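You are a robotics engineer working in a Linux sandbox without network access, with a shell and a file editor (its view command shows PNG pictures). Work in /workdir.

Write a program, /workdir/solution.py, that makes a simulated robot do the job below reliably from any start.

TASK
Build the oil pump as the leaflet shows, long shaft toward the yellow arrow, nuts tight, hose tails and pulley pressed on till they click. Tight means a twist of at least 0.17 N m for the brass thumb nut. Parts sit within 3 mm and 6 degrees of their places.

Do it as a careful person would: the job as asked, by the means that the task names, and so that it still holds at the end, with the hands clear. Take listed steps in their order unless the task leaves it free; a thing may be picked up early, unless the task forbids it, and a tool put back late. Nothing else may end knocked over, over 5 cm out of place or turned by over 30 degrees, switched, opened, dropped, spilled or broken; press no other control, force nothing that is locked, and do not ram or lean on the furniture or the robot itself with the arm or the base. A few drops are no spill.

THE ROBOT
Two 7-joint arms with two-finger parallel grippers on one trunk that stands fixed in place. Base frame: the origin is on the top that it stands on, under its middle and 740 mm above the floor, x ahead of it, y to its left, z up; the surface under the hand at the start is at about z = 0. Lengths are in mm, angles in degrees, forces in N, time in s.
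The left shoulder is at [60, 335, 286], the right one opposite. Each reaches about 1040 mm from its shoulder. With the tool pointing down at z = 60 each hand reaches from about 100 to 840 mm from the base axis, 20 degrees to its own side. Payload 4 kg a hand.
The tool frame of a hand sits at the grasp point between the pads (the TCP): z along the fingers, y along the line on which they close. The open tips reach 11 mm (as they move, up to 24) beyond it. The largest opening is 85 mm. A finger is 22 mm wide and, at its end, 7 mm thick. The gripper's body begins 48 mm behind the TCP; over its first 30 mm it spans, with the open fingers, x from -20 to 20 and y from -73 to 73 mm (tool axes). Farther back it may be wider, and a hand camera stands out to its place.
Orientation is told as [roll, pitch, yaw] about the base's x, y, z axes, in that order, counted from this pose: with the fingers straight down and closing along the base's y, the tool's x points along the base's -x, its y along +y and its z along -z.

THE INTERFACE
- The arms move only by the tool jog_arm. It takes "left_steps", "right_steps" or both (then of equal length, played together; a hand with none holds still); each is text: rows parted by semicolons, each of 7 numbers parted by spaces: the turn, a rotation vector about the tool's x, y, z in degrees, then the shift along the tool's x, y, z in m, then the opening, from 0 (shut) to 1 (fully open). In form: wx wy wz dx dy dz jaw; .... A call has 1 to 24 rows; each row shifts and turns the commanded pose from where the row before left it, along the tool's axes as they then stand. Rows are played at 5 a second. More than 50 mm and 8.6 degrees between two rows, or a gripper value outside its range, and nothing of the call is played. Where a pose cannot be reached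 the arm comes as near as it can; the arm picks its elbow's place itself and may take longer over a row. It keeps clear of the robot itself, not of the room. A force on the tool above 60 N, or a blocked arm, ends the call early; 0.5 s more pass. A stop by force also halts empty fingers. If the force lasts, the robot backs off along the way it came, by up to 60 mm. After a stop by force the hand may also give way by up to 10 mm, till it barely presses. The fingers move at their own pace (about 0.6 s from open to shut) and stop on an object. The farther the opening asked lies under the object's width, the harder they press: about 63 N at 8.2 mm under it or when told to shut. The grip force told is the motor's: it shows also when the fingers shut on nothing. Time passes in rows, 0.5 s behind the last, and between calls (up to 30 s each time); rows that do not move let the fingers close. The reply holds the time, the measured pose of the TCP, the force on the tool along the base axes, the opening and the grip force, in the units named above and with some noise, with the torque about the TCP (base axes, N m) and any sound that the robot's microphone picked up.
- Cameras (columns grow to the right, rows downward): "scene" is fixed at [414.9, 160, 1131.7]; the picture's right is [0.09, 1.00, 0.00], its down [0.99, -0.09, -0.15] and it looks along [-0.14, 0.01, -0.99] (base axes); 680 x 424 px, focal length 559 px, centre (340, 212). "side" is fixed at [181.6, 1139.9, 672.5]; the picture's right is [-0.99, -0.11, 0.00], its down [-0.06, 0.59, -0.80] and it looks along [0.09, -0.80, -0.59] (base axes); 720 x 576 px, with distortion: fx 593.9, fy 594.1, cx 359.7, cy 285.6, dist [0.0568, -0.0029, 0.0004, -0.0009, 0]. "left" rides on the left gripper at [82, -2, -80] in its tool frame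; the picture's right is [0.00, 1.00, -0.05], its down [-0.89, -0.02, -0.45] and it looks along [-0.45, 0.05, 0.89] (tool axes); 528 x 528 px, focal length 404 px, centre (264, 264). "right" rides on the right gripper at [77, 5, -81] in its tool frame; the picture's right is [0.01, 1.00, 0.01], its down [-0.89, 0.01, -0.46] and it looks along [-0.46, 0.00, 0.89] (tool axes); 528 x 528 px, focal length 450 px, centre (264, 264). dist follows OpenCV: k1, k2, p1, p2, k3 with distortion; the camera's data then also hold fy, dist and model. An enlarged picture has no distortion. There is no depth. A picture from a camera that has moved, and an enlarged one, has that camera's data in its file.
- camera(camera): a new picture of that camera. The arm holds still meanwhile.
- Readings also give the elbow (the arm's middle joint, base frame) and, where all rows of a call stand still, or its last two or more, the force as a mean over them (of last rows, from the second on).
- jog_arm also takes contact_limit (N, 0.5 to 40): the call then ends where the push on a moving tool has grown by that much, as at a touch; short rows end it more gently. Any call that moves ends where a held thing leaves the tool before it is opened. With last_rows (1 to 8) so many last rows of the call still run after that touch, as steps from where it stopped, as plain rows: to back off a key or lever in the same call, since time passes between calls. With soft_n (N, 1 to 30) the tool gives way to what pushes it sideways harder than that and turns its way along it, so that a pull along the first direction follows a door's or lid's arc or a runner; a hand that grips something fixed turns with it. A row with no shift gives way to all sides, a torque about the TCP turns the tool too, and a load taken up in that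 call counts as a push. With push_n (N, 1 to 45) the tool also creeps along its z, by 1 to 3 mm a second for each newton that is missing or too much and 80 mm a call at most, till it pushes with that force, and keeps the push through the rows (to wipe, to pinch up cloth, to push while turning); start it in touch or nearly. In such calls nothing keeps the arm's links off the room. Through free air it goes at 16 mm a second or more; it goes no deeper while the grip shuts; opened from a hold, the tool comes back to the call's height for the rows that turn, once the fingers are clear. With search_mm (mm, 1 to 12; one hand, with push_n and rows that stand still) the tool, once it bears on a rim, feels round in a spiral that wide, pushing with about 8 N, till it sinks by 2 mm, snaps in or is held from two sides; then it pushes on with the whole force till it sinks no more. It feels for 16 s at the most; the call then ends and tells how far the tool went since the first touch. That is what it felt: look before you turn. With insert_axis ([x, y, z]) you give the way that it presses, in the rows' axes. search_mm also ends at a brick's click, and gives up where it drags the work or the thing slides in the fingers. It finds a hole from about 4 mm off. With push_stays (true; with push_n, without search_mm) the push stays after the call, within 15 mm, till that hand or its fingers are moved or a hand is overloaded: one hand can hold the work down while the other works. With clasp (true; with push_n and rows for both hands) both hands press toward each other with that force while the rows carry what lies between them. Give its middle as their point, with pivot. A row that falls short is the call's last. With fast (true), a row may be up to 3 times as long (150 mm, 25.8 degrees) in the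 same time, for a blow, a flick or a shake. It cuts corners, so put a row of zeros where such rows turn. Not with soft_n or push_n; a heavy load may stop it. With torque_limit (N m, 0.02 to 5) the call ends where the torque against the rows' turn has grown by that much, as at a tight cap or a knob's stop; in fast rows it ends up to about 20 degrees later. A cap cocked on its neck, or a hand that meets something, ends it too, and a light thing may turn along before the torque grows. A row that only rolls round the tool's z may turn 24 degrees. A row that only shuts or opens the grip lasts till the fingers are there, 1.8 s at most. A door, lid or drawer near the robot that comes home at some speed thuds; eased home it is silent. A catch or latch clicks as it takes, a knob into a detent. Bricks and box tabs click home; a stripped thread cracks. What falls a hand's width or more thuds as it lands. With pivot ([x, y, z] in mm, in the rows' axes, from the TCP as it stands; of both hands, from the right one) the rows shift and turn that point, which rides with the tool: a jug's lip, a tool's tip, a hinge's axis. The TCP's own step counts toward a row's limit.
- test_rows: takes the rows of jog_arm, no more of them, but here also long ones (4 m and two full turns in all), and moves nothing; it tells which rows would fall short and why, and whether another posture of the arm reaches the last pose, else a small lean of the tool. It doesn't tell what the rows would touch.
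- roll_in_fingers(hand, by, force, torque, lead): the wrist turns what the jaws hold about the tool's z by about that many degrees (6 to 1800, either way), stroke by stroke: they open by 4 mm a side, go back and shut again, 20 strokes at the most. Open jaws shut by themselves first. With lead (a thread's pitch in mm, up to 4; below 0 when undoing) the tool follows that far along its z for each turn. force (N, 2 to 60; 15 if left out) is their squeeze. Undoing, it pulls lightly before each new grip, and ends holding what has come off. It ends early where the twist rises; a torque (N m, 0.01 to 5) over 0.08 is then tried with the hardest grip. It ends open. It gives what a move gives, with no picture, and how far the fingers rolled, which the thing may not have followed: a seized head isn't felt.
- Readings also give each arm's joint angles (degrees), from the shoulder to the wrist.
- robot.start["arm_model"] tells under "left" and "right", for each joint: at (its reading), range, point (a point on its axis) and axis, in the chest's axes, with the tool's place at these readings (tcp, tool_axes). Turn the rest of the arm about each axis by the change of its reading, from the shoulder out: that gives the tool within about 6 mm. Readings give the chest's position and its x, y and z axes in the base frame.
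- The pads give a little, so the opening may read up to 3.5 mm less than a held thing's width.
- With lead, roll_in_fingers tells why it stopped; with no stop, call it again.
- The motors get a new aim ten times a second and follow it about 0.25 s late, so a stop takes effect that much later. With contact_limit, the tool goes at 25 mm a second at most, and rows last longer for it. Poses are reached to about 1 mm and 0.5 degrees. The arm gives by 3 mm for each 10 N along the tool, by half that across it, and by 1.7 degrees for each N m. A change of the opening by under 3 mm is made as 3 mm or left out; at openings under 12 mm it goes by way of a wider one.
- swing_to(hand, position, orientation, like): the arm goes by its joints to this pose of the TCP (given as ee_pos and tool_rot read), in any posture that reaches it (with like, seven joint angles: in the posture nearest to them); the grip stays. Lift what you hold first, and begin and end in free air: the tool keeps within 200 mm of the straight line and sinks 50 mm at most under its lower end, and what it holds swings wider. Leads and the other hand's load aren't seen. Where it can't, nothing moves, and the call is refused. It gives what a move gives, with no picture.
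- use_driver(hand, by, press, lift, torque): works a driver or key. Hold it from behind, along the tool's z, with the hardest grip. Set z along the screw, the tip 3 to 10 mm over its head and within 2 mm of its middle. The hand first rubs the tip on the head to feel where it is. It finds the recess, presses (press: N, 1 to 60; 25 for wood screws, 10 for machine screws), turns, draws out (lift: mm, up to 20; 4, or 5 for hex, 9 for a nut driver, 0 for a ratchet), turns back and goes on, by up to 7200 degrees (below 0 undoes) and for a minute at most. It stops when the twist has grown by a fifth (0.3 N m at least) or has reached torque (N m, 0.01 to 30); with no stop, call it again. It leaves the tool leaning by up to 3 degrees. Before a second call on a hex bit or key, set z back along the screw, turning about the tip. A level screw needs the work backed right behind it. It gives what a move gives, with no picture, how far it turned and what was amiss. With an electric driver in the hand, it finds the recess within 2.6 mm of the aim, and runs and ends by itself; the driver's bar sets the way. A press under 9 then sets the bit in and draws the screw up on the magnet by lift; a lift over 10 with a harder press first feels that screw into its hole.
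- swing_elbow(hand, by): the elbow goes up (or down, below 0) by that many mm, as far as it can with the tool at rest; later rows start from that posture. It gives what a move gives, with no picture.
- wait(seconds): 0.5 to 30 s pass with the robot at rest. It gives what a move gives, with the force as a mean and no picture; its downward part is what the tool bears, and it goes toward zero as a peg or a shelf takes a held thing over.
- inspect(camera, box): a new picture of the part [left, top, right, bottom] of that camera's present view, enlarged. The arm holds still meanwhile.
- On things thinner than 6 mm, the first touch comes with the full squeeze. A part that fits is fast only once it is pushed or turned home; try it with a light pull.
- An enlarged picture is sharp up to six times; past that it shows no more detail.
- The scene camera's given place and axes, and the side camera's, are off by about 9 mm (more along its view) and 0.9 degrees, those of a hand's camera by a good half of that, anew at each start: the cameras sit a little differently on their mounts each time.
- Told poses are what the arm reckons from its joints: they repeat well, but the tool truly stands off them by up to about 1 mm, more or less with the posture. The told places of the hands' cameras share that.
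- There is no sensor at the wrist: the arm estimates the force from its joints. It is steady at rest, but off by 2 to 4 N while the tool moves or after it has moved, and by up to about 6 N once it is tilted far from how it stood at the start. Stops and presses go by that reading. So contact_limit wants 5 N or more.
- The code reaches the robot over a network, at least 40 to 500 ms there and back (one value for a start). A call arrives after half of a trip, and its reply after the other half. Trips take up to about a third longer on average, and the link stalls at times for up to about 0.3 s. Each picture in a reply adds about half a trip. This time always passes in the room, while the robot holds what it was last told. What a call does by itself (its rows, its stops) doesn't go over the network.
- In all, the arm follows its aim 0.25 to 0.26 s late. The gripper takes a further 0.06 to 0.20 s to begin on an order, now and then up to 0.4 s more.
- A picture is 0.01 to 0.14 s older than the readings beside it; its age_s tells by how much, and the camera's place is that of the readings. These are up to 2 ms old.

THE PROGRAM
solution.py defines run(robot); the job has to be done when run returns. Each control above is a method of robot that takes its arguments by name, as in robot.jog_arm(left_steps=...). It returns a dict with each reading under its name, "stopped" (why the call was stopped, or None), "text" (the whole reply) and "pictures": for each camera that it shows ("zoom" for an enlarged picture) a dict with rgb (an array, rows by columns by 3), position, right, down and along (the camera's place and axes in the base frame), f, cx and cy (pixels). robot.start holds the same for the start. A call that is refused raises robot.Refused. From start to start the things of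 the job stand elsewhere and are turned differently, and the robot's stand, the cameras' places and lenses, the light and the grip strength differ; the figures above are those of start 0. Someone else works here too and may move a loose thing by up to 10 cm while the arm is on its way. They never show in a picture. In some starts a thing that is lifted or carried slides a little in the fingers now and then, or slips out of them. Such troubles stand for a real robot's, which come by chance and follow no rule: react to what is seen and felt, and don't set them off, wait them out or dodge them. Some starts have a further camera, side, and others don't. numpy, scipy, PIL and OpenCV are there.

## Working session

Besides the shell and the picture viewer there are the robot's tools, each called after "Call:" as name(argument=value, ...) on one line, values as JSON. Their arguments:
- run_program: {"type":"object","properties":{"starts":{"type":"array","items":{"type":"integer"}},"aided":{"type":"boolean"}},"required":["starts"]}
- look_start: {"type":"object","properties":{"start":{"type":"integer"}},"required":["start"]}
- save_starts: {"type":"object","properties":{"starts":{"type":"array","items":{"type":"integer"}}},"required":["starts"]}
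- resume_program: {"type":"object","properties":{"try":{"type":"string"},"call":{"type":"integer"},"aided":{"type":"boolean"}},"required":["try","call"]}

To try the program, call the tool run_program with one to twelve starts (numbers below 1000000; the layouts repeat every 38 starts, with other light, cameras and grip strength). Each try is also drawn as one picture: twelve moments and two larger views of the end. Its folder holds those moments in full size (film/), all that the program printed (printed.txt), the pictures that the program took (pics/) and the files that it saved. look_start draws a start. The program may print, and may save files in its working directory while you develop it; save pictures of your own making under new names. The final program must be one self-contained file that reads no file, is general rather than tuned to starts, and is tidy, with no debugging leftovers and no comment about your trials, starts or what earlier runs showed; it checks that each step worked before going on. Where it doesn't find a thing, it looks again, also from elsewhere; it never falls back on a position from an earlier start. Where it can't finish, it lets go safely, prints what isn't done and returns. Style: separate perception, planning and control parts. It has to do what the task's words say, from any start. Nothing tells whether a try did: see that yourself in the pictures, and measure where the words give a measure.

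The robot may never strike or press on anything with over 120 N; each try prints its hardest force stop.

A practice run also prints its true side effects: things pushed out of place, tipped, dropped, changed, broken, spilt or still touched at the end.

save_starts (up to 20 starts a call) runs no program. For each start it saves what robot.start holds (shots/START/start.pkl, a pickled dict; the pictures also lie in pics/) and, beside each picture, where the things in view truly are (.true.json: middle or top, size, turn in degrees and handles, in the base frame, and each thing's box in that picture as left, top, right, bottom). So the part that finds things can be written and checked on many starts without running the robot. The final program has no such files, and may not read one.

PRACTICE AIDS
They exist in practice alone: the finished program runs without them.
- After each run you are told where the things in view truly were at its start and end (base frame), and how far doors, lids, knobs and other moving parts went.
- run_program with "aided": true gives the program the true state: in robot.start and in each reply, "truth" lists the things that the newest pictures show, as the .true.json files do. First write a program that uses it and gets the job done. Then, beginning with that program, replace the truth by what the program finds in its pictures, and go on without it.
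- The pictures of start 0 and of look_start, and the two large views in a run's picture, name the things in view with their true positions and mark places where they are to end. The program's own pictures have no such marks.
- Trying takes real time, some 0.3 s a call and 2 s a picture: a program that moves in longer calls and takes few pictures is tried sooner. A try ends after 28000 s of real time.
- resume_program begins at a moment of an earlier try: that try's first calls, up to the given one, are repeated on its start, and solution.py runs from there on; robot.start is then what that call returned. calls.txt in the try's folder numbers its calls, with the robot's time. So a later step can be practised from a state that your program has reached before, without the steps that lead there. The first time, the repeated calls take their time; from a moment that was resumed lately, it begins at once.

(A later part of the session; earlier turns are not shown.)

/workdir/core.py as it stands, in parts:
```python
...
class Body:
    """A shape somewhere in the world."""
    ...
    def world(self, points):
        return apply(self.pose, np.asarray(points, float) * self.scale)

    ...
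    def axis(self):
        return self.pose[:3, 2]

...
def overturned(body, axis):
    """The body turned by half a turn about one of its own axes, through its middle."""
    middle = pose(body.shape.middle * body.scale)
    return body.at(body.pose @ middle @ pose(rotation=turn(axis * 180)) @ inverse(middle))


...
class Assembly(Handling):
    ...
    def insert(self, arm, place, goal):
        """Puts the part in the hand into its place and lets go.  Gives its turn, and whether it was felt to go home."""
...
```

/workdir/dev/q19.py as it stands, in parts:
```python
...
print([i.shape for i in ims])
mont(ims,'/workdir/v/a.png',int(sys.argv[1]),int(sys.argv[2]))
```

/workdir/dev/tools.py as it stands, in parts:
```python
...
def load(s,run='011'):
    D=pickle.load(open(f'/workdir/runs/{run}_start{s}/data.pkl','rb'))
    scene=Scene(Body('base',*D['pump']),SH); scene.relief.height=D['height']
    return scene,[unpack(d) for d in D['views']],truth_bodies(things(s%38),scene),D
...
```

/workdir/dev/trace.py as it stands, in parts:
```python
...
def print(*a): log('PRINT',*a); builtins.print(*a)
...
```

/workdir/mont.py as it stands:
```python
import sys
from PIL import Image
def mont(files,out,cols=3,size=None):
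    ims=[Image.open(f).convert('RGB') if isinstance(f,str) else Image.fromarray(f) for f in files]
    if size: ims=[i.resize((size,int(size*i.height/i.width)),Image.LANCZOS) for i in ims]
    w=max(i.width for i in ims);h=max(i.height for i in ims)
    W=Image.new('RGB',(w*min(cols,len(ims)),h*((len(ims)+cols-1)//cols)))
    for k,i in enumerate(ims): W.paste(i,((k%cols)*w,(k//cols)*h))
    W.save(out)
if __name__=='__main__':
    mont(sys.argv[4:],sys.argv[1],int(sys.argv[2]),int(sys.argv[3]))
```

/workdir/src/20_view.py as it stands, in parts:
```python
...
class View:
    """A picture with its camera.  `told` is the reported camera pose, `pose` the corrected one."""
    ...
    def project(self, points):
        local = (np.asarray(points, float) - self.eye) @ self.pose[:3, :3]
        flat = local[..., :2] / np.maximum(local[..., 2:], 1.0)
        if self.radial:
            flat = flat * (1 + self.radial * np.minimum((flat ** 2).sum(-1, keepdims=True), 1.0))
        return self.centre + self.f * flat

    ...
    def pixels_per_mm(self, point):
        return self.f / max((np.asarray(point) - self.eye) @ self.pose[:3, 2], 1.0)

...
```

```bash
cd /workdir; cat src/10_shape.py src/25_fit.py
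```

```text
# ======================================================================================
# Models: convex solids and the edges that a camera sees on them
# ======================================================================================

def circle(radius, z, at=(0, 0), count=None):
    count = count or int(np.clip(4 * radius, 16, 48))
    return level(np.arange(count) * 360 / count) * radius + (*at, z)


def rectangle(half_x, half_y, z, rounding=0.0):
    """Corners of a level rectangle, anticlockwise."""
    arc = np.linspace(0, 90, 5) if rounding else np.zeros(1)
    return np.vstack([level(90 * k + arc) * rounding + (sx * (half_x - rounding), sy * (half_y - rounding), z)
                      for k, (sx, sy) in enumerate(((1, 1), (-1, 1), (-1, -1), (1, -1)))])


class Shape:
    """A rigid thing in its own frame, at nominal size."""

    def __init__(self, spacing=1.5):
        self.spacing = spacing
        self.edges = np.zeros((0, 6))     # point and tangent
        self.cones = np.zeros((0, 5))     # axis x and y, height, radius, slope: round faces, for their outlines
        self.planes = np.zeros((0, 4))    # outward normal and offset, solid by solid
        self.firsts = []                  # each solid's first plane
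        self.skin = np.zeros((0, 3))      # the solids' corners
        self.rims = []                    # each solid's first corner

    def ring(self, radius, z, at=(0, 0), keep=None):
        points = circle(radius, z, at)
        rows = np.hstack([points, unit(np.cross(Z, points - (*at, z)))])
        self.edges = np.vstack([self.edges, rows if keep is None else rows[keep(points)]])

    def line(self, *corners):
        for a, b in itertools.pairwise(np.array(corners, float)):
            count = max(1, round(np.linalg.norm(b - a) / self.spacing))
            points = a + np.outer((np.arange(count) + 0.5) / count, b - a)
            self.edges = np.vstack([self.edges, np.hstack([points, np.tile(unit(b - a), (count, 1))])])

    def loop(self, corners):
        self.line(*corners, corners[0])

    def solid(self, lower, upper):
        """A convex solid between two level, anticlockwise polygons with parallel sides."""
        normals = unit(np.cross(np.roll(lower, -1, 0) - lower, upper - lower))
        sides = np.column_stack([normals, (normals * lower).sum(1)])
        self.firsts.append(len(self.planes))
        self.rims.append(len(self.skin))
        self.planes = np.vstack([self.planes, sides, (0, 0, -1, -lower[0, 2]), (0, 0, 1, upper[0, 2])])
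        self.skin = np.vstack([self.skin, lower, upper])

    def prism(self, corners, top):
        self.solid(corners, corners * (1, 1, 0) + Z * top)

    def revolve(self, profile, at=(0, 0), rings=True):
        """A turned body, from (radius, height) pairs in rising order."""
        for radius, z in profile if rings else ():
            self.ring(radius, z, at)
        for (r0, z0), (r1, z1) in itertools.pairwise(profile):
            if z1 > z0:
                self.solid(circle(r0, z0, at, 16), circle(r1, z1, at, 16))
                count = max(1, round((z1 - z0) / self.spacing))
                rows = [(*at, z0 + t * (z1 - z0), r0 + t * (r1 - r0), (r1 - r0) / (z1 - z0))
                        for t in (np.arange(count) + 0.5) / count]
                self.cones = np.vstack([self.cones, rows])

    def include(self, other, frame):
        """Adds another shape, standing upright at this pose."""
        rotation = frame[:3, :3].T
        normals = other.planes[:, :3] @ rotation
        self.firsts += [len(self.planes) + first for first in other.firsts]
        self.rims += [len(self.skin) + first for first in other.rims]
        self.planes = np.vstack([self.planes, np.column_stack([normals, other.planes[:, 3] + normals @ frame[:3, 3]])])
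        self.edges = np.vstack([self.edges,
                                np.hstack([apply(frame, other.edges[:, :3]), other.edges[:, 3:] @ rotation])])
        self.cones = np.vstack([self.cones, np.hstack([apply(frame, other.cones[:, :3]), other.cones[:, 3:]])])
        self.skin = np.vstack([self.skin, apply(frame, other.skin)])

    def outline(self, eye):
        """Rows of point and tangent: the edges and the round faces' outlines that show from the eye."""
        rows = [self.edges]
        centre, radius, slope = self.cones[:, :3], self.cones[:, 3], self.cones[:, 4]
        sight = eye - centre
        cosine = (radius + slope * sight[:, 2]) / np.maximum(np.hypot(sight[:, 0], sight[:, 1]), 1e-6)
        for side in (-1, 1):
            outward = level(heading(sight.T) + side * np.degrees(np.arccos(np.clip(cosine, -1, 1))))
            grazing = np.hstack([centre + outward * radius[:, None], unit(Z + outward * slope[:, None])])
            rows.append(grazing[abs(cosine) < 0.95])
        rows = np.vstack(rows)
        return rows[~self.hides(rows[:, :3], eye)]

    def hides(self, points, eye, grow=-0.08):
        """Which points have one of the solids, grown by so much, between them and the eye."""
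        normals = self.planes[:, :3].T.astype(np.float32)
        room = (self.planes[:, 3] + grow).astype(np.float32) - points.astype(np.float32) @ normals
        speed = (eye - points).astype(np.float32) @ normals + np.float32(1e-9)
        crossing = room / speed
        enter = np.maximum.reduceat(np.where(speed < 0, crossing, 0), self.firsts, axis=1)
        leave = np.minimum.reduceat(np.where(speed > 0, crossing, 1), self.firsts, axis=1)
        return (enter < leave).any(1)

    def distance(self, points):
        """A lower bound of each point's distance from the solids; negative inside."""
        beyond = points @ self.planes[:, :3].T - self.planes[:, 3]
        return np.maximum.reduceat(beyond, self.firsts, axis=1).min(1)

    def surface(self):
        """Points spread over the rims and edges, one to a cell of 3 mm."""
        points = np.vstack([self.skin, self.edges[:, :3]])
        return points[np.unique(np.rint(points / 3), axis=0, return_index=True)[1]]

    def middle(self):
        return (self.skin.min(0) + self.skin.max(0)) / 2

    def reach(self):
        return np.linalg.norm(self.skin - self.middle, axis=1).max()


@dataclass(eq=False)
class Body:
    """A shape somewhere in the world."""
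    kind: str
    pose: np.ndarray
    scale: float = 1.0
    score: float = 0.0
    shape: Shape = None
    lead: float = 0.0         # how much better it suits the pictures than a thing of another kind

    def __post_init__(self):
        self.shape = self.shape or SHAPES[self.kind]

    def at(self, new_pose):
        return Body(self.kind, new_pose, self.scale, self.score, self.shape)

    def world(self, points):
        return apply(self.pose, np.asarray(points, float) * self.scale)

    def local(self, points):
        return (np.asarray(points, float) - self.pose[:3, 3]) @ self.pose[:3, :3] / self.scale

    @property
    def middle(self):
        return self.world(self.shape.middle)

    @property
    def axis(self):
        return self.pose[:3, 2]

    @property
    def reach(self):
        return self.shape.reach * self.scale

    @property
    def skin(self):
        return self.world(self.shape.skin)

    def distance(self, points):
        return self.shape.distance(self.local(points)) * self.scale

    def clearance(self, other):
        return min(self.distance(other.world(other.shape.surface)).min(),
                   other.distance(self.world(self.shape.surface)).min())

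    def hides(self, points, eye, grow=-0.08):
        return self.shape.hides(self.local(points), self.local(eye), grow)


def visible_edges(body, view, others=()):
    """The body's edge samples, in its own frame, that this view should show."""
    rows = body.shape.outline(body.local(view.eye))
    points = body.world(rows[:, :3])
    across = np.linalg.norm(np.cross(rows[:, 3:] @ body.pose[:3, :3].T, unit(points - view.eye)), axis=1)
    seen = view.shows(view.project(points), 2) & (across > 0.3)
    sight = unit(body.middle - view.eye)
    for other in others:
        offset = other.middle - view.eye
        if seen.any() and np.linalg.norm(np.cross(offset, sight)) < other.reach + body.reach:
            seen[seen] = ~other.hides(points[seen], view.eye)
    return rows[seen]


def edge_pixels(body, view, rows):
    """Pixels and unit normals of edge samples."""
    pixels = view.project(body.world(rows[:, :3]))
    along = unit(view.project(body.world(rows[:, :3] + 0.2 * rows[:, 3:])) - pixels)
    return pixels, along[:, ::-1] * (1, -1)


def edges_across(view, pixels, normals, reach):
    """Offsets and strengths of the four clearest picture edges on each normal, within `reach` pixels."""
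    step = 1.0 if reach < 16 else 2.0
    count = int(reach / step) + 2
    offsets = np.arange(-count, count + 1) * step
    lines = pixels[:, None] + offsets[:, None] * normals[:, None]
    sideways = 1.5 * step * normals[:, None, ::-1] * (1, -1)
    image = view.smooth(0.8 * step)
    left, middle, right = (sample(image, lines + k * sideways) for k in (-1, 0, 1))
    profile = (left + middle + right) / 3
    slope = np.linalg.norm(profile[:, 2:] - profile[:, :-2], axis=-1) / 2
    before, here, after = slope[:, :-2], slope[:, 1:-1], slope[:, 2:]
    askew = np.linalg.norm(right - left, axis=-1)[:, 2:-2] / 3
    strength = np.where((here >= before) & (here > after), np.maximum(here - 1.2 * askew, 0), 0)
    place = offsets[2:-2] + step * 0.5 * (after - before) / np.maximum(2 * here - before - after, 1e-6)
    order = np.argsort(-strength, axis=1)[:, :4]
    strength = np.take_along_axis(strength, order, 1)
    return np.where(strength > 0, np.take_along_axis(place, order, 1), 1e3), strength


def clarity(strength):
    """How much an edge of this strength counts, from 0 to 1."""
    return strength ** 2 / (strength ** 2 + 3.5 ** 2)


def edge_support(body, view, others=(), tolerance=0.3):
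    """The share of the body's expected edges that the picture has, and how many were expected."""
    rows = visible_edges(body, view, others)
    if len(rows) < 6:
        return 0.0, len(rows)
    slack = max(1.0, tolerance * view.pixels_per_mm(body.middle))
    offsets, strength = edges_across(view, *edge_pixels(body, view, rows), 2 * slack)
    return float((clarity(strength) * np.exp(-0.5 * (offsets / slack) ** 4)).max(1).mean()), len(rows)


def fit_edges(arrange, spread, reaches, others=(), begin=None):
    """Finds the parameters at which model edges lie on picture edges.

    `arrange(parameters)` gives (body, view) pairs, `spread` is each parameter's expected
    size, and `reaches` are the search distances in mm of the successive rounds.
    """
    spread = np.asarray(spread, float)
    values = np.zeros(len(spread)) if begin is None else np.array(begin, float)
    for reach in reaches:
        matches = []
        for body, view in arrange(values):
            rows = visible_edges(body, view, others)
            if len(rows) < 6:
                matches.append(None)
                continue
            pixels, normals = edge_pixels(body, view, rows)
            density = view.pixels_per_mm(body.middle)
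            span = max(2.0, reach * density)
            offsets, strength = edges_across(view, pixels, normals, span)
            merit = clarity(strength) * np.sqrt(strength / (strength[:, :1] + 1e-6))
            matches.append((rows[:, :3], pixels, normals / span, offsets / span, merit))
        found = [m for m in matches if m]
        if not found:
            break

        def travel(trial):
            return np.concatenate([((view.project(body.world(m[0])) - m[1]) * m[2]).sum(1)
                                   for (body, view), m in zip(arrange(trial), matches) if m])

        jacobian = np.column_stack([travel(values + step) / 0.01 for step in np.diag(0.01 * spread)])
        offsets, merit = (np.vstack([m[k] for m in found]) for k in (3, 4))
        change = np.zeros(len(spread))
        for width in (0.7, 0.55, 0.45, 0.35, 0.3, 0.25):
            weights = merit / (1 + ((offsets - (jacobian @ change)[:, None]) / width) ** 2) ** 2
            pick = weights.argmax(1)[:, None]
            weight = np.take_along_axis(weights, pick, 1)[:, 0] / (2 * width) ** 2
            target = np.take_along_axis(offsets, pick, 1)[:, 0]
            change = np.linalg.solve(jacobian.T * weight @ jacobian + np.eye(len(spread)),
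                                     jacobian.T @ (weight * target) - values / spread)
        values = values + change * spread
    return values


class EdgeField:
    """Edge strength by direction in a window of a view, for sliding outlines over it."""
    DIRECTIONS = 8

    def __init__(self, view, point, radius, density):
        self.view = view
        native = view.pixels_per_mm(point)
        self.zoom = min(1.5, density / native)
        self.density = native * self.zoom
        half = int(radius * self.density) + 4
        self.origin = view.project(point) - half / self.zoom
        window = np.stack(np.meshgrid(*[np.arange(2 * half + 1)] * 2), -1) / self.zoom + self.origin
        image = sample(view.smooth(max(0.6, round(0.6 / self.zoom, 1))), window)
        gx, gy = (cv2.Sobel(image, cv2.CV_32F, *order, scale=1 / 8) for order in ((1, 0), (0, 1)))
        xx, yy, xy = (gx * gx).sum(-1), (gy * gy).sum(-1), (gx * gy).sum(-1)
        strength = np.sqrt(np.hypot(xx - yy, 2 * xy))
        crisp = clarity(1.3 * np.maximum(strength - 0.8 * cv2.GaussianBlur(strength, (0, 0), 2.0), 0))
        crisp *= view.shows(window)
        doubled = np.arctan2(2 * xy, xx - yy)
        layers = []
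        for k in range(self.DIRECTIONS):
            aligned = crisp * np.maximum(np.cos(doubled - 2 * np.pi * k / self.DIRECTIONS), 0) ** 2
            layers.append(cv2.GaussianBlur(aligned.astype(np.float32), (0, 0), 0.6))
        self.layers = np.array(layers)

    def slide(self, body, distance, others=(), most=140):
        """The body moved, at its height, to where its outline suits the picture best."""
        rows = visible_edges(body, self.view, others)
        if len(rows) < 10:
            return Body(body.kind, body.pose, body.scale, 0.0, body.shape)
        pixels, normals = edge_pixels(body, self.view, rows[::1 + len(rows) // most])
        cells = np.rint((pixels - self.origin) * self.zoom).astype(int)
        bins = np.rint(np.arctan2(normals[:, 1], normals[:, 0]) / np.pi * self.DIRECTIONS).astype(int)
        span, size = int(distance * self.density) + 1, self.layers.shape[1]
        total = np.zeros((2 * span + 1, 2 * span + 1), np.float32)
        for (u, v), k in zip(cells.tolist(), (bins % self.DIRECTIONS).tolist()):
            if span <= u < size - span and span <= v < size - span:
                total += self.layers[k, v - span:v + span + 1, u - span:u + span + 1]
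        shift = (np.array(cv2.minMaxLoc(total)[3]) - span) / self.zoom
        anchor = body.world(rows[:, :3].mean(0))
        moved = self.view.at_height(self.view.project(anchor) + shift, anchor[2])
        return Body(body.kind, shifted(body.pose, moved - anchor), body.scale, total.max() / len(cells), body.shape)
```

```bash
cd /workdir; ls runs/026_start91/pics | head -5; ls runs/026_start91/pics | grep true | head -3; cat runs/026_start91/pics/$(ls runs/026_start91/pics | grep json | tail -1) | head -c 600; echo; for k in "bronze bush" "dowel pin" "gear case" "short shaft gear" "long shaft gear" "pump cover"; do echo "$k: " $(grep -l "$k slipped" runs/*/log.txt | cut -d/ -f2); done; cat dev/stress.py; cat /tmp/bash_jobs.1000/11839584d453/stdout | tail -n +21
```

```text
000_left.json
000_left.png
000_right.json
000_right.png
000_scene.json
{"position": [594.3, 271.3, 110.8], "right": [0.4622, -0.8865, -0.0222], "down": [-0.6837, -0.3721, 0.6277], "along": [-0.5647, -0.275, -0.7781], "f": 974.3, "cx": 320.6, "cy": 247.8, "age_s": 0.03}
bronze bush:  014_start4 020_start44 020_start46 020_start47 020_start50 026_start82 026_start85 026_start88 026_start91 026_start96 026_start99
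dowel pin:  014_start1 020_start44 020_start46 020_start47 020_start50 025_start1056 026_start82 026_start85 026_start88 026_start91 026_start96 026_start99
gear case:  017_start1 018_start36 020_start44 020_start46 020_start47 020_start50 024_start54 026_start82 026_start85 026_start88 026_start91 026_start96 026_start99
short shaft gear:  017_start1 020_start44 020_start46 020_start47 020_start50 026_start82 026_start85 026_start88 026_start91 026_start96 026_start99
long shaft gear:  019_start31 020_start44 020_start46 020_start47 020_start50 024_start55 026_start82 026_start85 026_start88 026_start91 026_start96 026_start99
pump cover:  017_start1 019_start11 019_start5 020_start44 020_start46 020_start47 020_start50 026_start82 026_start85 026_start88 026_start91 026_start96 026_start99
_rng=np.random.default_rng(); _due=[False]; _travel=Arm.travel
def travel(self,route):
    if self.load and _due[0] and gap(self.pose,route.goal)[0]>80:
        _due[0]=False
        path=transit(self.kinematics,self.joints,self.aim,route.goal,route.height,route.tuck)
        k=int(np.clip(_rng.integers(2,9),1,max(1,len(path)-5))); path=[self.aim]+path[:k+2]; rows=[]
        for i,(a,b) in enumerate(itertools.pairwise(path)):
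            s=inverse(a)@b; rows.append(' '.join('%.6f'%x for x in(*turn_vector(s[:3,:3]),*s[:3,3]/1000,0 if i<k else min(1,(self.load.width+22)/85))))
        log('STRESS drop',self.load.body.kind,path[k][:3,3])
        self.call('jog_arm',path,**{self.hand+'_steps':'; '.join(rows)})
        self.grip(min(85,self.load.width+22)); self.grip(0)
    return _travel(self,route)
Arm.travel=travel
_fit0=Assembly.fit
def fit(self,kind,place):
    _due[0]=True
    try: _fit0(self,kind,place)
    except Setback as e:
        print('GAVE UP',kind,e); self.clear_hands(); self.scene.build_in(kind,place,self.scene.seat(kind,place))
Assembly.fit=fit
def print(*a):
    log('PRINT',*a)
    if 'Trying' not in a[0]: builtins.print(*a)
```

```bash
cd /workdir; cat src/70_cell.py
```

```text
class Workcell:
    """Both arms and what they know of the bench: moving about, and looking for things."""

    def __init__(self, robot):
        self.robot = robot
        self.arms = {hand: Arm(robot, hand) for hand in HANDS}
        self.scene = None
        self.last_used = None

    @property
    def ready_arms(self):
        return [arm for arm in self.arms.values() if arm.pump_pose is not None]

    def other(self, arm):
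        return next(other for other in self.arms.values() if other is not arm)

    def go(self, arm, goal, above_bench=150.0):
        """Brings a hand to a pose in free air, after the other arm has made way."""
        scene, idle = self.scene, self.other(arm)
        route = plan_route(scene, arm, goal, scene.bench + above_bench)
        if idle is self.last_used or arm_gap(swept_spheres(idle.kinematics, [idle.joints]), route.spheres) < 50:
            retreat = plan_parking(scene, idle, route.spheres)
            if arm_gap(retreat.spheres, swept_spheres(arm.kinematics, [arm.joints])) < 25:
                arm.travel(plan_parking(scene, arm, retreat.spheres))
                route = plan_route(scene, arm, goal, scene.bench + above_bench)
                retreat = plan_parking(scene, idle, route.spheres)
            idle.travel(retreat)
        self.last_used = arm
        if arm.pump_pose is not None:
            scene.anchor(arm.pump_pose)
        if not arm.travel(route):
            arm.shunned.append(goal)
            raise Setback(f"the {arm.hand} hand did not get where it was sent")

    def without_robot(self, view, arm=None, margin=8):
        """The view with the arms, and the fingers of the hand that took it, marked as of no use."""
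        for each in self.arms.values():
            centres, radii = each.spheres()
            view.hide_spheres(centres[:UPPER_ARM + 3] if each is arm else centres, radii + margin)
        if arm:
            view.usable &= ~view.cover([arm.fingers()], margin / 2)
        return view

    def get_ready(self):
        """Finds the pump's base and lets each hand measure it."""
        pictures = self.robot.start["pictures"]
        for attempt in range(3):
            if not self.ready_arms:
                if attempt:
                    pictures = {name: self.robot.camera(camera=name)["pictures"][name] for name in pictures}
                self.find_pump(pictures)
            for arm in sorted(self.arms.values(), key=lambda arm: gap(arm.pose, self.scene.pump.pose)[0]):
                if arm not in self.ready_arms:
                    with contextlib.suppress(Setback):
                        self.calibrate(arm, 105 - 25 * attempt)
        if not self.ready_arms:
            raise Setback("the pump's base could not be measured")

    def find_pump(self, pictures):
        views = {name: self.without_robot(View(picture), self.arms.get(name), 12) for name, picture in pictures.items()}
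        evidence = [View(picture) for picture in pictures.values()]
        score, x, y, yaw = spot_pump(evidence)
        for arm, swing in itertools.product(self.arms.values(), (1, -2)):
            if score > 0.14:
                break
            rotation = turn(X * (-25 if arm.hand == "left" else 25) * swing) @ arm.pose[:3, :3]
            arm.move(pose(arm.pose[:3, 3], rotation))
            evidence.append(arm.look())
            score, x, y, yaw = spot_pump(evidence)
        if score == 0:
            raise Setback("the pump's base was not found")
        shoulders = [arm.kinematics.shoulder for arm in self.arms.values()]
        self.scene = scene = Scene(Body("base", pose((x, y, 28), turn(Z * yaw)), 0.96), shoulders)
        for name in sorted(views, key=lambda name: (name in HANDS, name)):
            bare, top = bare_bench(views[name], scene.relief.likely_bench(scene.bench))
            scene.relief.widen(views[name], top, scene.bench)
            scene.relief.carve(views[name], bare, scene.bench, 8 if name in HANDS else 20)
        scene.relief.lower([scene.pump.middle, 0 * X] + shoulders, (150, 130, 130, 130), (0, 0, 0, 0))
        for arm in self.arms.values():
            centres, radii = arm.spheres()
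            scene.relief.lower(centres, radii + 20, centres[:, 2] - radii - 20)

    def calibrate(self, arm, spin):
        """Measures the base, by sight and touch, together with the seat of this hand's camera."""
        scene = self.scene
        left, middle, right = calibration_poses(scene, arm.kinematics, spin)
        arm.jaw, views, pad_views = 30.0, [], []
        for tool in sorted([left, right], key=arm.reluctance) + [middle]:
            self.go(arm, tool, 160)
            arm.grip(arm.jaw)
            views.append(self.without_robot(arm.look(scene.pump.middle, 90), arm))
            pads = Body("pads", arm.pose, shape=pads_shape(arm.opening))
            pad_views.append((arm.look(pads.middle, 32), pads))
        results = [(*calibrate(views, scene.pump, *pair, 15), pair) for pair in pad_views]
        base, correction, pair = max(results, key=lambda result: result[0].score)
        if base.score < 0.5:
            raise Setback("the pump's base was not recognised")
        scene.pump, arm.correction, arm.jaw = base, correction, 8.0
        _, tool = plan_touch(scene, arm, base.world([(0, 24, 0), (0, -24, 0)]), arm.jaw)
        if tool is not None:
            self.go(arm, shifted(tool, 60 * Z), 100)
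            arm.move(shifted(tool, 7 * Z), 20)
            if not arm.approach(shifted(tool, -8 * Z), 1.5, 6):
                arm.press(6, lambda: arm.pose[2, 3] < tool[2, 3] - 8)
                felt = base.at(shifted(base.pose, Z * (arm.pose[2, 3] - tool[2, 3])))
                result = calibrate(views, felt, *pair, 0.01)
                if result[0].score > base.score - 0.15:
                    scene.pump, arm.correction = result
            arm.rise(60)
        arm.pump_pose = scene.pump.pose

    def watch(self, arm):
        """Takes a sharp view from where the hand is, and brings the scene up to date with it."""
        scene = self.scene
        arm.rest()
        view = self.without_robot(arm.look_sharply(), arm, 4)
        bare, top = bare_bench(view, scene.relief.likely_bench(scene.bench))
        if bare.any():
            Finder(view, bare, scene).update()
        known = view.cover([scene.pump] + scene.loose, 12) & view.usable
        if not scene.fitted:
            scene.relief.widen(view, top, scene.bench)
        scene.relief.carve(view, bare | known, scene.bench, 2)
        return view

    def search(self, centre, spread, kinds, most_views):
        """Looks over the bench, first near a centre, until all parts of these kinds are known."""
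        scene, grid = self.scene, self.scene.relief.grid
        points = grid.points(scene.bench)
        away = np.linalg.norm((points - centre)[..., :2], axis=-1)
        interest = np.exp(-away / spread) + 0.01 * np.exp(-away / 500)
        for count in range(most_views):
            if all(map(scene.knows_all, kinds)):
                break
            low = morph(scene.relief.height < 100, cv2.MORPH_DILATE, 3)
            weights = interest * np.where(low, 1.0, 0.1) * morph(scene.relief.bench, cv2.MORPH_DILATE, 8)
            target = points[np.unravel_index(ndimage.gaussian_filter(weights, 10).argmax(), grid.shape)]
            options, distance = [], min(490, 280 + spread + 60 * count)
            for arm in self.ready_arms:
                cost, route = plan_vantage(scene, arm, target, distance, points[::3, ::3].reshape(-1, 3),
                                           weights[::3, ::3].ravel())
                options.append((cost - 8 * (arm is self.last_used), arm, route))
            cost, arm, route = min(options, key=rating)
            interest[np.linalg.norm(points - target, axis=-1) < 130] *= 0.4
            if cost < 100:
                arm.jaw = WIDEST
                arm.shunned.append(route.goal)
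                with contextlib.suppress(Setback):
                    self.go(arm, route.goal, LOOK_OUT)
                view = self.watch(arm)
                view.usable = morph(view.usable, cv2.MORPH_ERODE, 25)
                interest[view.shows(view.project(points), 60) & (unit(view.eye - points)[..., 2] > 0.65)] *= 0.08
```

```bash
cd /workdir; cat > dev/q20.py <<'EOF'
# crops round a local point of parts in saved close-ups: q20.py COLS SIZE KIND TAG 'x,y,z' RADIUS runs...
import pickle,sys,glob,cv2,numpy as np
sys.path.insert(0,'/workdir')
from mont import mont
from core import *
def unpack(d):
    v=View.__new__(View); rgb=cv2.imdecode(d['rgb'],1)
    p=d['told']; v=View(dict(rgb=rgb,f=d['f'],cx=d['centre'][0],cy=d['centre'][1],position=p[:3,3],right=p[:3,0],down=p[:3,1],along=p[:3,2]))
    v.centre=d['centre']; v.f=d['f']; v.pose=d['pose']; v.usable=np.unpackbits(d['usable'])[:rgb.shape[0]*rgb.shape[1]].reshape(rgb.shape[:2]).astype(bool); return v
if __name__=='__main__':
    cols,size,kind,tag,pt,rad=int(sys.argv[1]),int(sys.argv[2]),sys.argv[3],sys.argv[4],eval(sys.argv[5]),float(sys.argv[6]); ims=[]
    for f in [f for a in sys.argv[7:] for f in sorted(glob.glob(f'/workdir/runs/{a}/k*_{tag}.pkl'),key=lambda f:(f.split('/')[-2],int(f.split('/k')[-1].split('_')[0])))]:
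        d=pickle.load(open(f,'rb'))
        if d['r'][0]!=kind: continue
        b=Body(*d['r']); v=unpack(d['view'])
        if abs(b.axis[2])<0.95: continue
        if b.axis[2]<0: b=overturned(b,X)
        p=b.world(pt); u=v.project(p); h=rad*v.pixels_per_mm(p)
        M=np.array([[size/2/h,0,size/2-u[0]*size/2/h],[0,size/2/h,size/2-u[1]*size/2/h]])
        im=cv2.warpAffine(v.rgb,M,(size,size),flags=cv2.INTER_CUBIC)
        cv2.putText(im,f.split('/')[-2].replace('_start',':')+' '+f.split('/k')[-1].split('_')[0],(2,12),0,0.42,(255,0,0),1,cv2.LINE_AA); ims.append(im)
    print(len(ims)); mont(ims,'/workdir/v/a.png',cols,size)
EOF
sed -n 1,40p src/20_view.py; OMP_NUM_THREADS=1 python3 dev/q20.py 9 200 bush seat 0,0,13.9 13 '020*' '026*' '027_start11[45]*'
```

```text
# ======================================================================================
# Perception
# ======================================================================================

class View:
    """A picture with its camera.  `told` is the reported camera pose, `pose` the corrected one."""

    def __init__(self, picture, correction=None):
        self.rgb = np.ascontiguousarray(picture["rgb"], np.uint8)
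        self.f = float(picture["f"])
        self.centre = np.array([picture["cx"], picture["cy"]], float) - 0.5
        self.radial = float(picture["dist"][0]) if picture.get("dist") is not None else 0.0
        u, _, vt = np.linalg.svd(np.column_stack([picture[k] for k in ("right", "down", "along")]))
        self.told = pose(picture["position"], u @ vt)
        self.pose = self.told if correction is None else self.told @ correction
        self.usable = np.ones(self.rgb.shape[:2], bool)
        self._smooth = {}

    @property
    def eye(self):
        return self.pose[:3, 3]

    def seen_from(self, camera):
        """The same picture with another camera pose."""
        other = copy.copy(self)
        other.pose = camera
        return other

    def marked(self, mask):
        """The same view with a mask's outline made plain."""
        other = copy.copy(self)
        other.rgb, other._smooth = self.rgb.copy(), {}
        other.rgb[mask, 2] = 255
        return other

    def project(self, points):
        local = (np.asarray(points, float) - self.eye) @ self.pose[:3, :3]
        flat = local[..., :2] / np.maximum(local[..., 2:], 1.0)
        if self.radial:
            flat = flat * (1 + self.radial * np.minimum((flat ** 2).sum(-1, keepdims=True), 1.0))
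30
```

View /workdir/v/a.png

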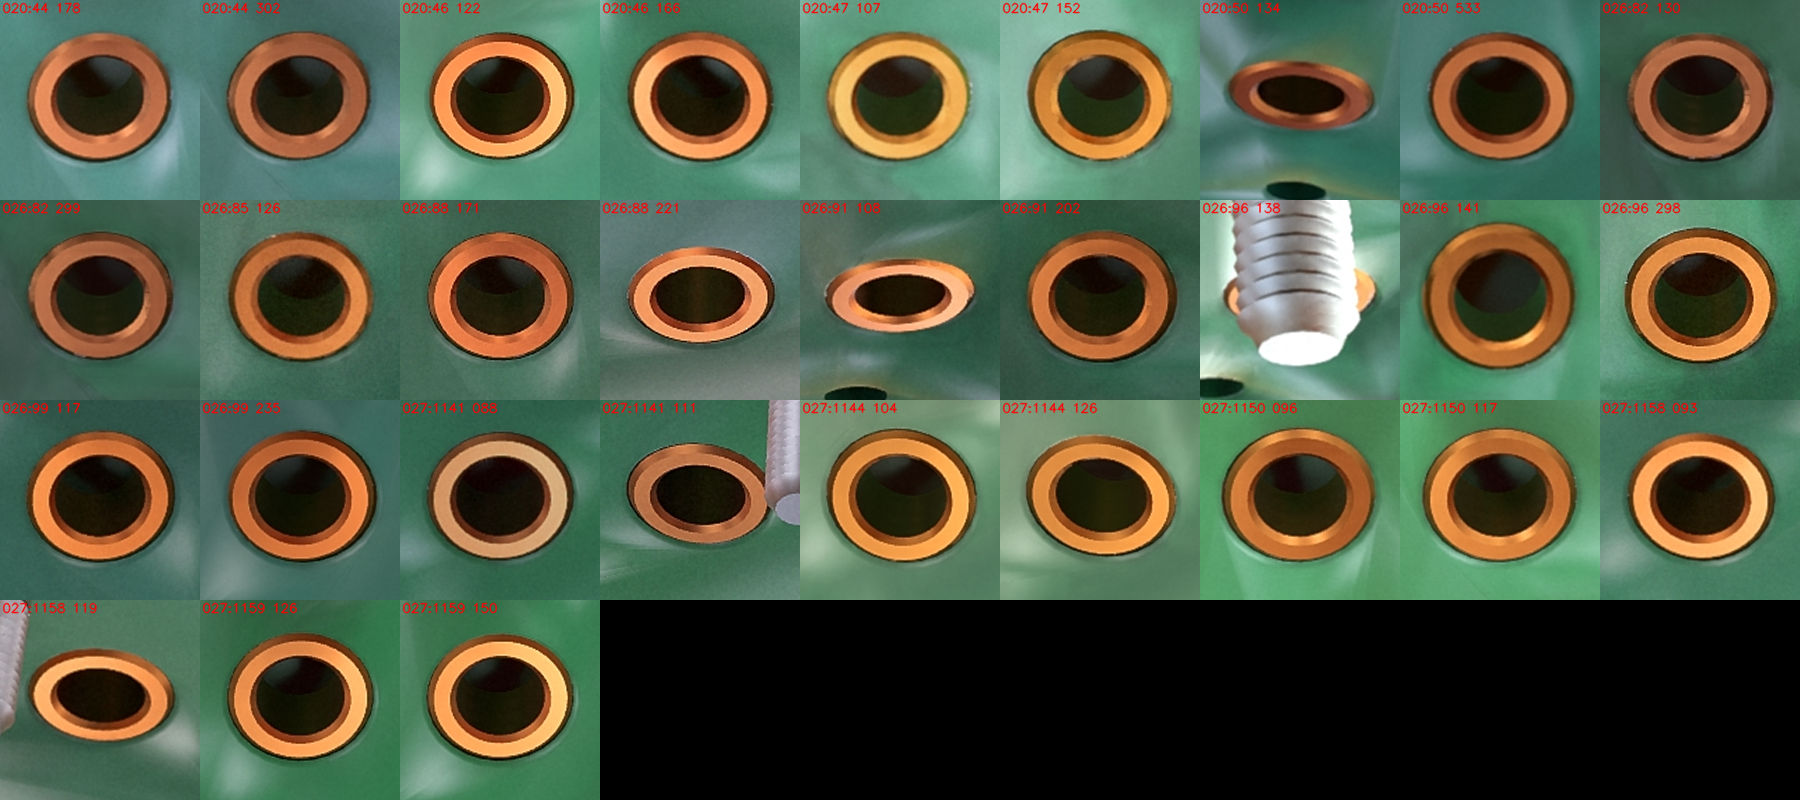

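```bash
cd /workdir; OMP_NUM_THREADS=1 python3 dev/q20.py 5 360 case seat 0,0,20 66 '020*' '026*' '017_start1' '018_start36' '024_start54' '027_start114*'
```

```text
15
```

View /workdir/v/a.png

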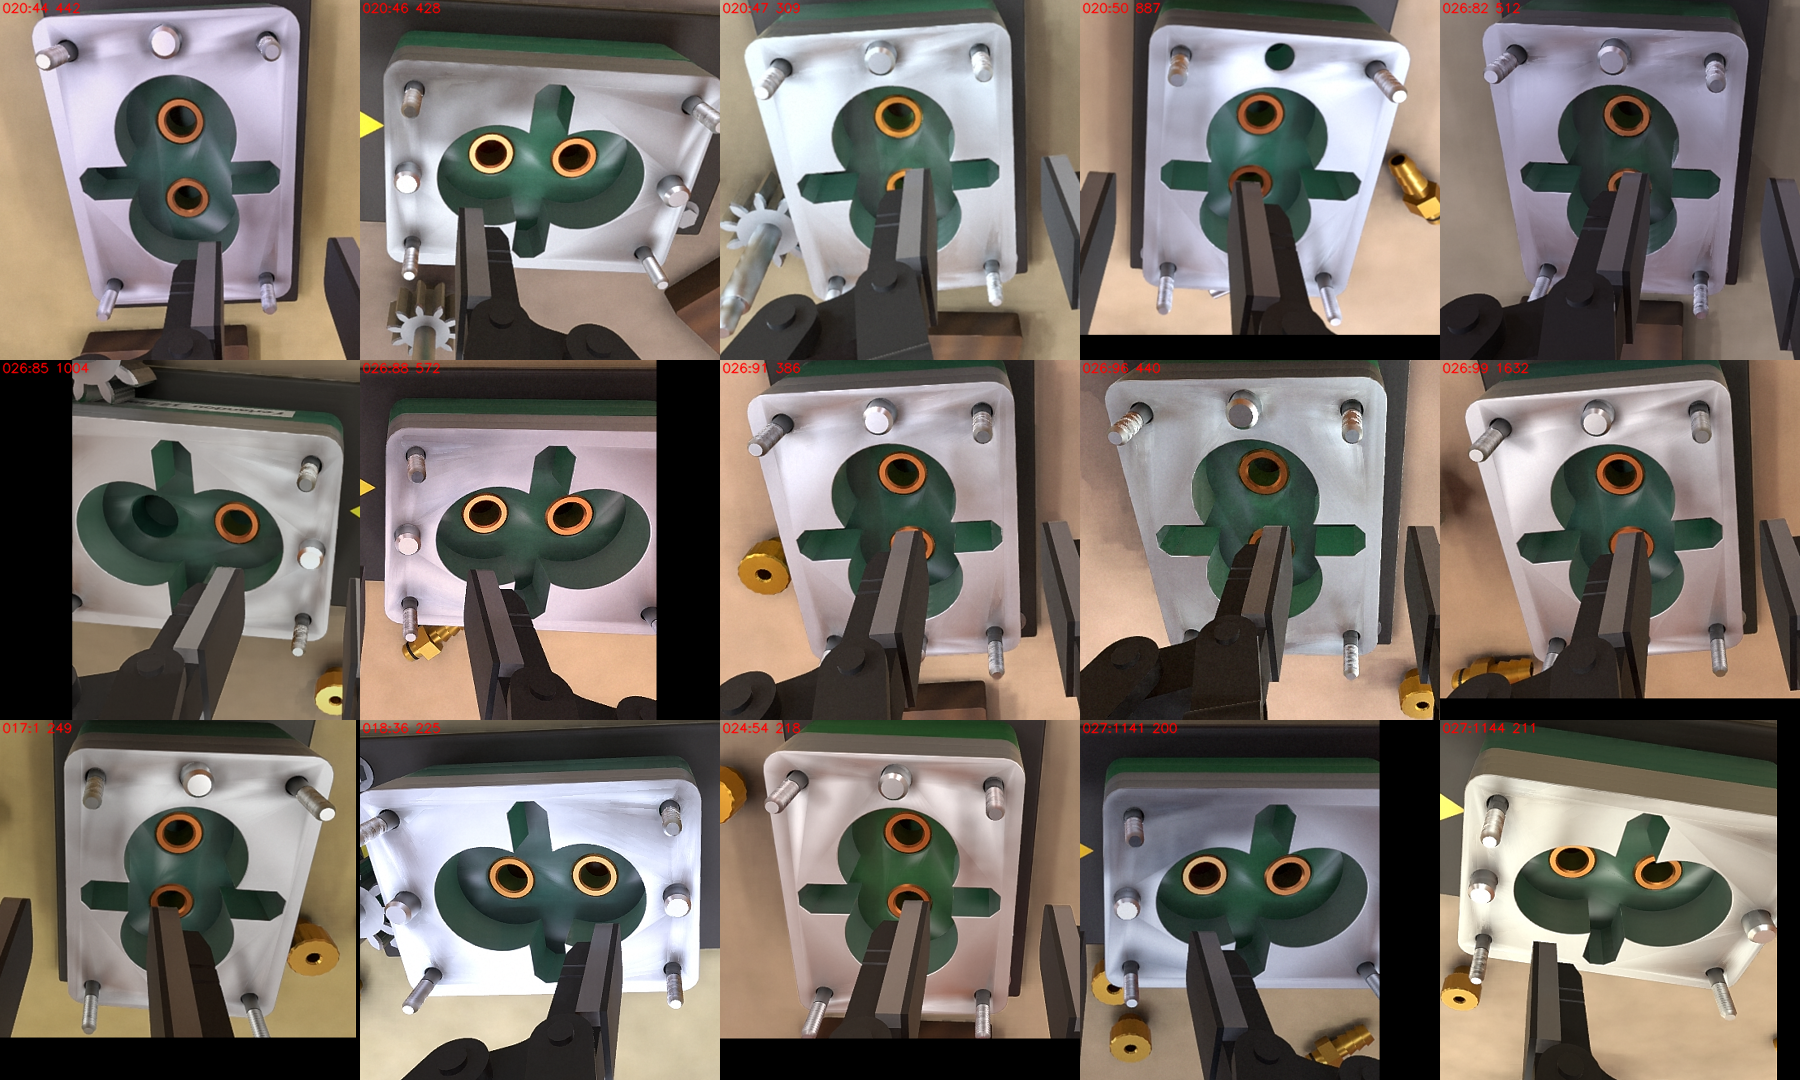

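```bash
cd /workdir; tail -n +21 /tmp/bash_jobs.1000/11839584d453/stdout | cut -c1-220 | tail -70
```

```text
274 views
60 170 + [] - [('dowel', 303, -14, 37, 90, 0.31)]
60 290 + [('dowel', 573, -242, 5, 90, 0.58)] - []
61 59 + [] - [('case', 606, -146, 8, 0, 0.38)]
1060 58 + [] - [('block', 1279, -54, 1, 0, 0.38)]
82 91 + [('bush', 534, 65, -4, 0, 0.68)] - []
82 100 + [('bush', 534, 66, -4, 0, 0.7)] - []
82 114 + [('bush', 534, 65, -4, 0, 0.63)] - []
82 142 + [('bush', 534, 65, -4, 0, 0.66)] - []
82 163 + [('bush', 534, 65, -4, 0, 0.58)] - []
82 222 + [('bush', 534, 65, -4, 0, 0.56)] - []
82 236 + [('bush', 534, 65, -4, 0, 0.53)] - []
82 530 + [('long gear', 507, 115, 9, 91, 0.57)] - []
82 537 + [('long gear', 507, 116, 9, 91, 0.53)] - []
88 351 + [('case', 429, 96, 1, 0, 0.9)] - []
88 373 + [('case', 429, 96, 1, 0, 0.9)] - []
88 380 + [('case', 428, 96, 1, 0, 0.89)] - []
88 388 + [] - [('case', -89, -198, 60, 37, 0.37)]
88 1131 + [('nut', 511, 126, 3, 91, 0.61)] - []
88 1139 + [('nut', 511, 126, 3, 90, 0.54)] - []
91 231 + [] - [('dowel', 314, -108, 1, 90, 0.41)]
91 277 + [] - [('dowel', 368, 248, 1, 90, 0.43)]
91 290 + [] - [('dowel', 367, 246, 1, 90, 0.34)]
91 310 + [] - [('dowel', 501, 87, 1, 90, 0.42), ('dowel', 360, 244, 1, 90, 0.53)]
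96 254 + [('bush', 506, -74, 5, 0, 0.66)] - []
99 270 + [('dowel', 525, -53, 4, 90, 0.6)] - []
99 277 + [('dowel', 524, -54, 4, 90, 0.65)] - [('dowel', 271, -97, 35, 90, 0.35)]
```

```bash
cd /workdir; export OMP_NUM_THREADS=1; python3 dev/q20.py 12 150 pulley loose 0,0,16 8 '01[789]*' '02*'
```

```text
57
```

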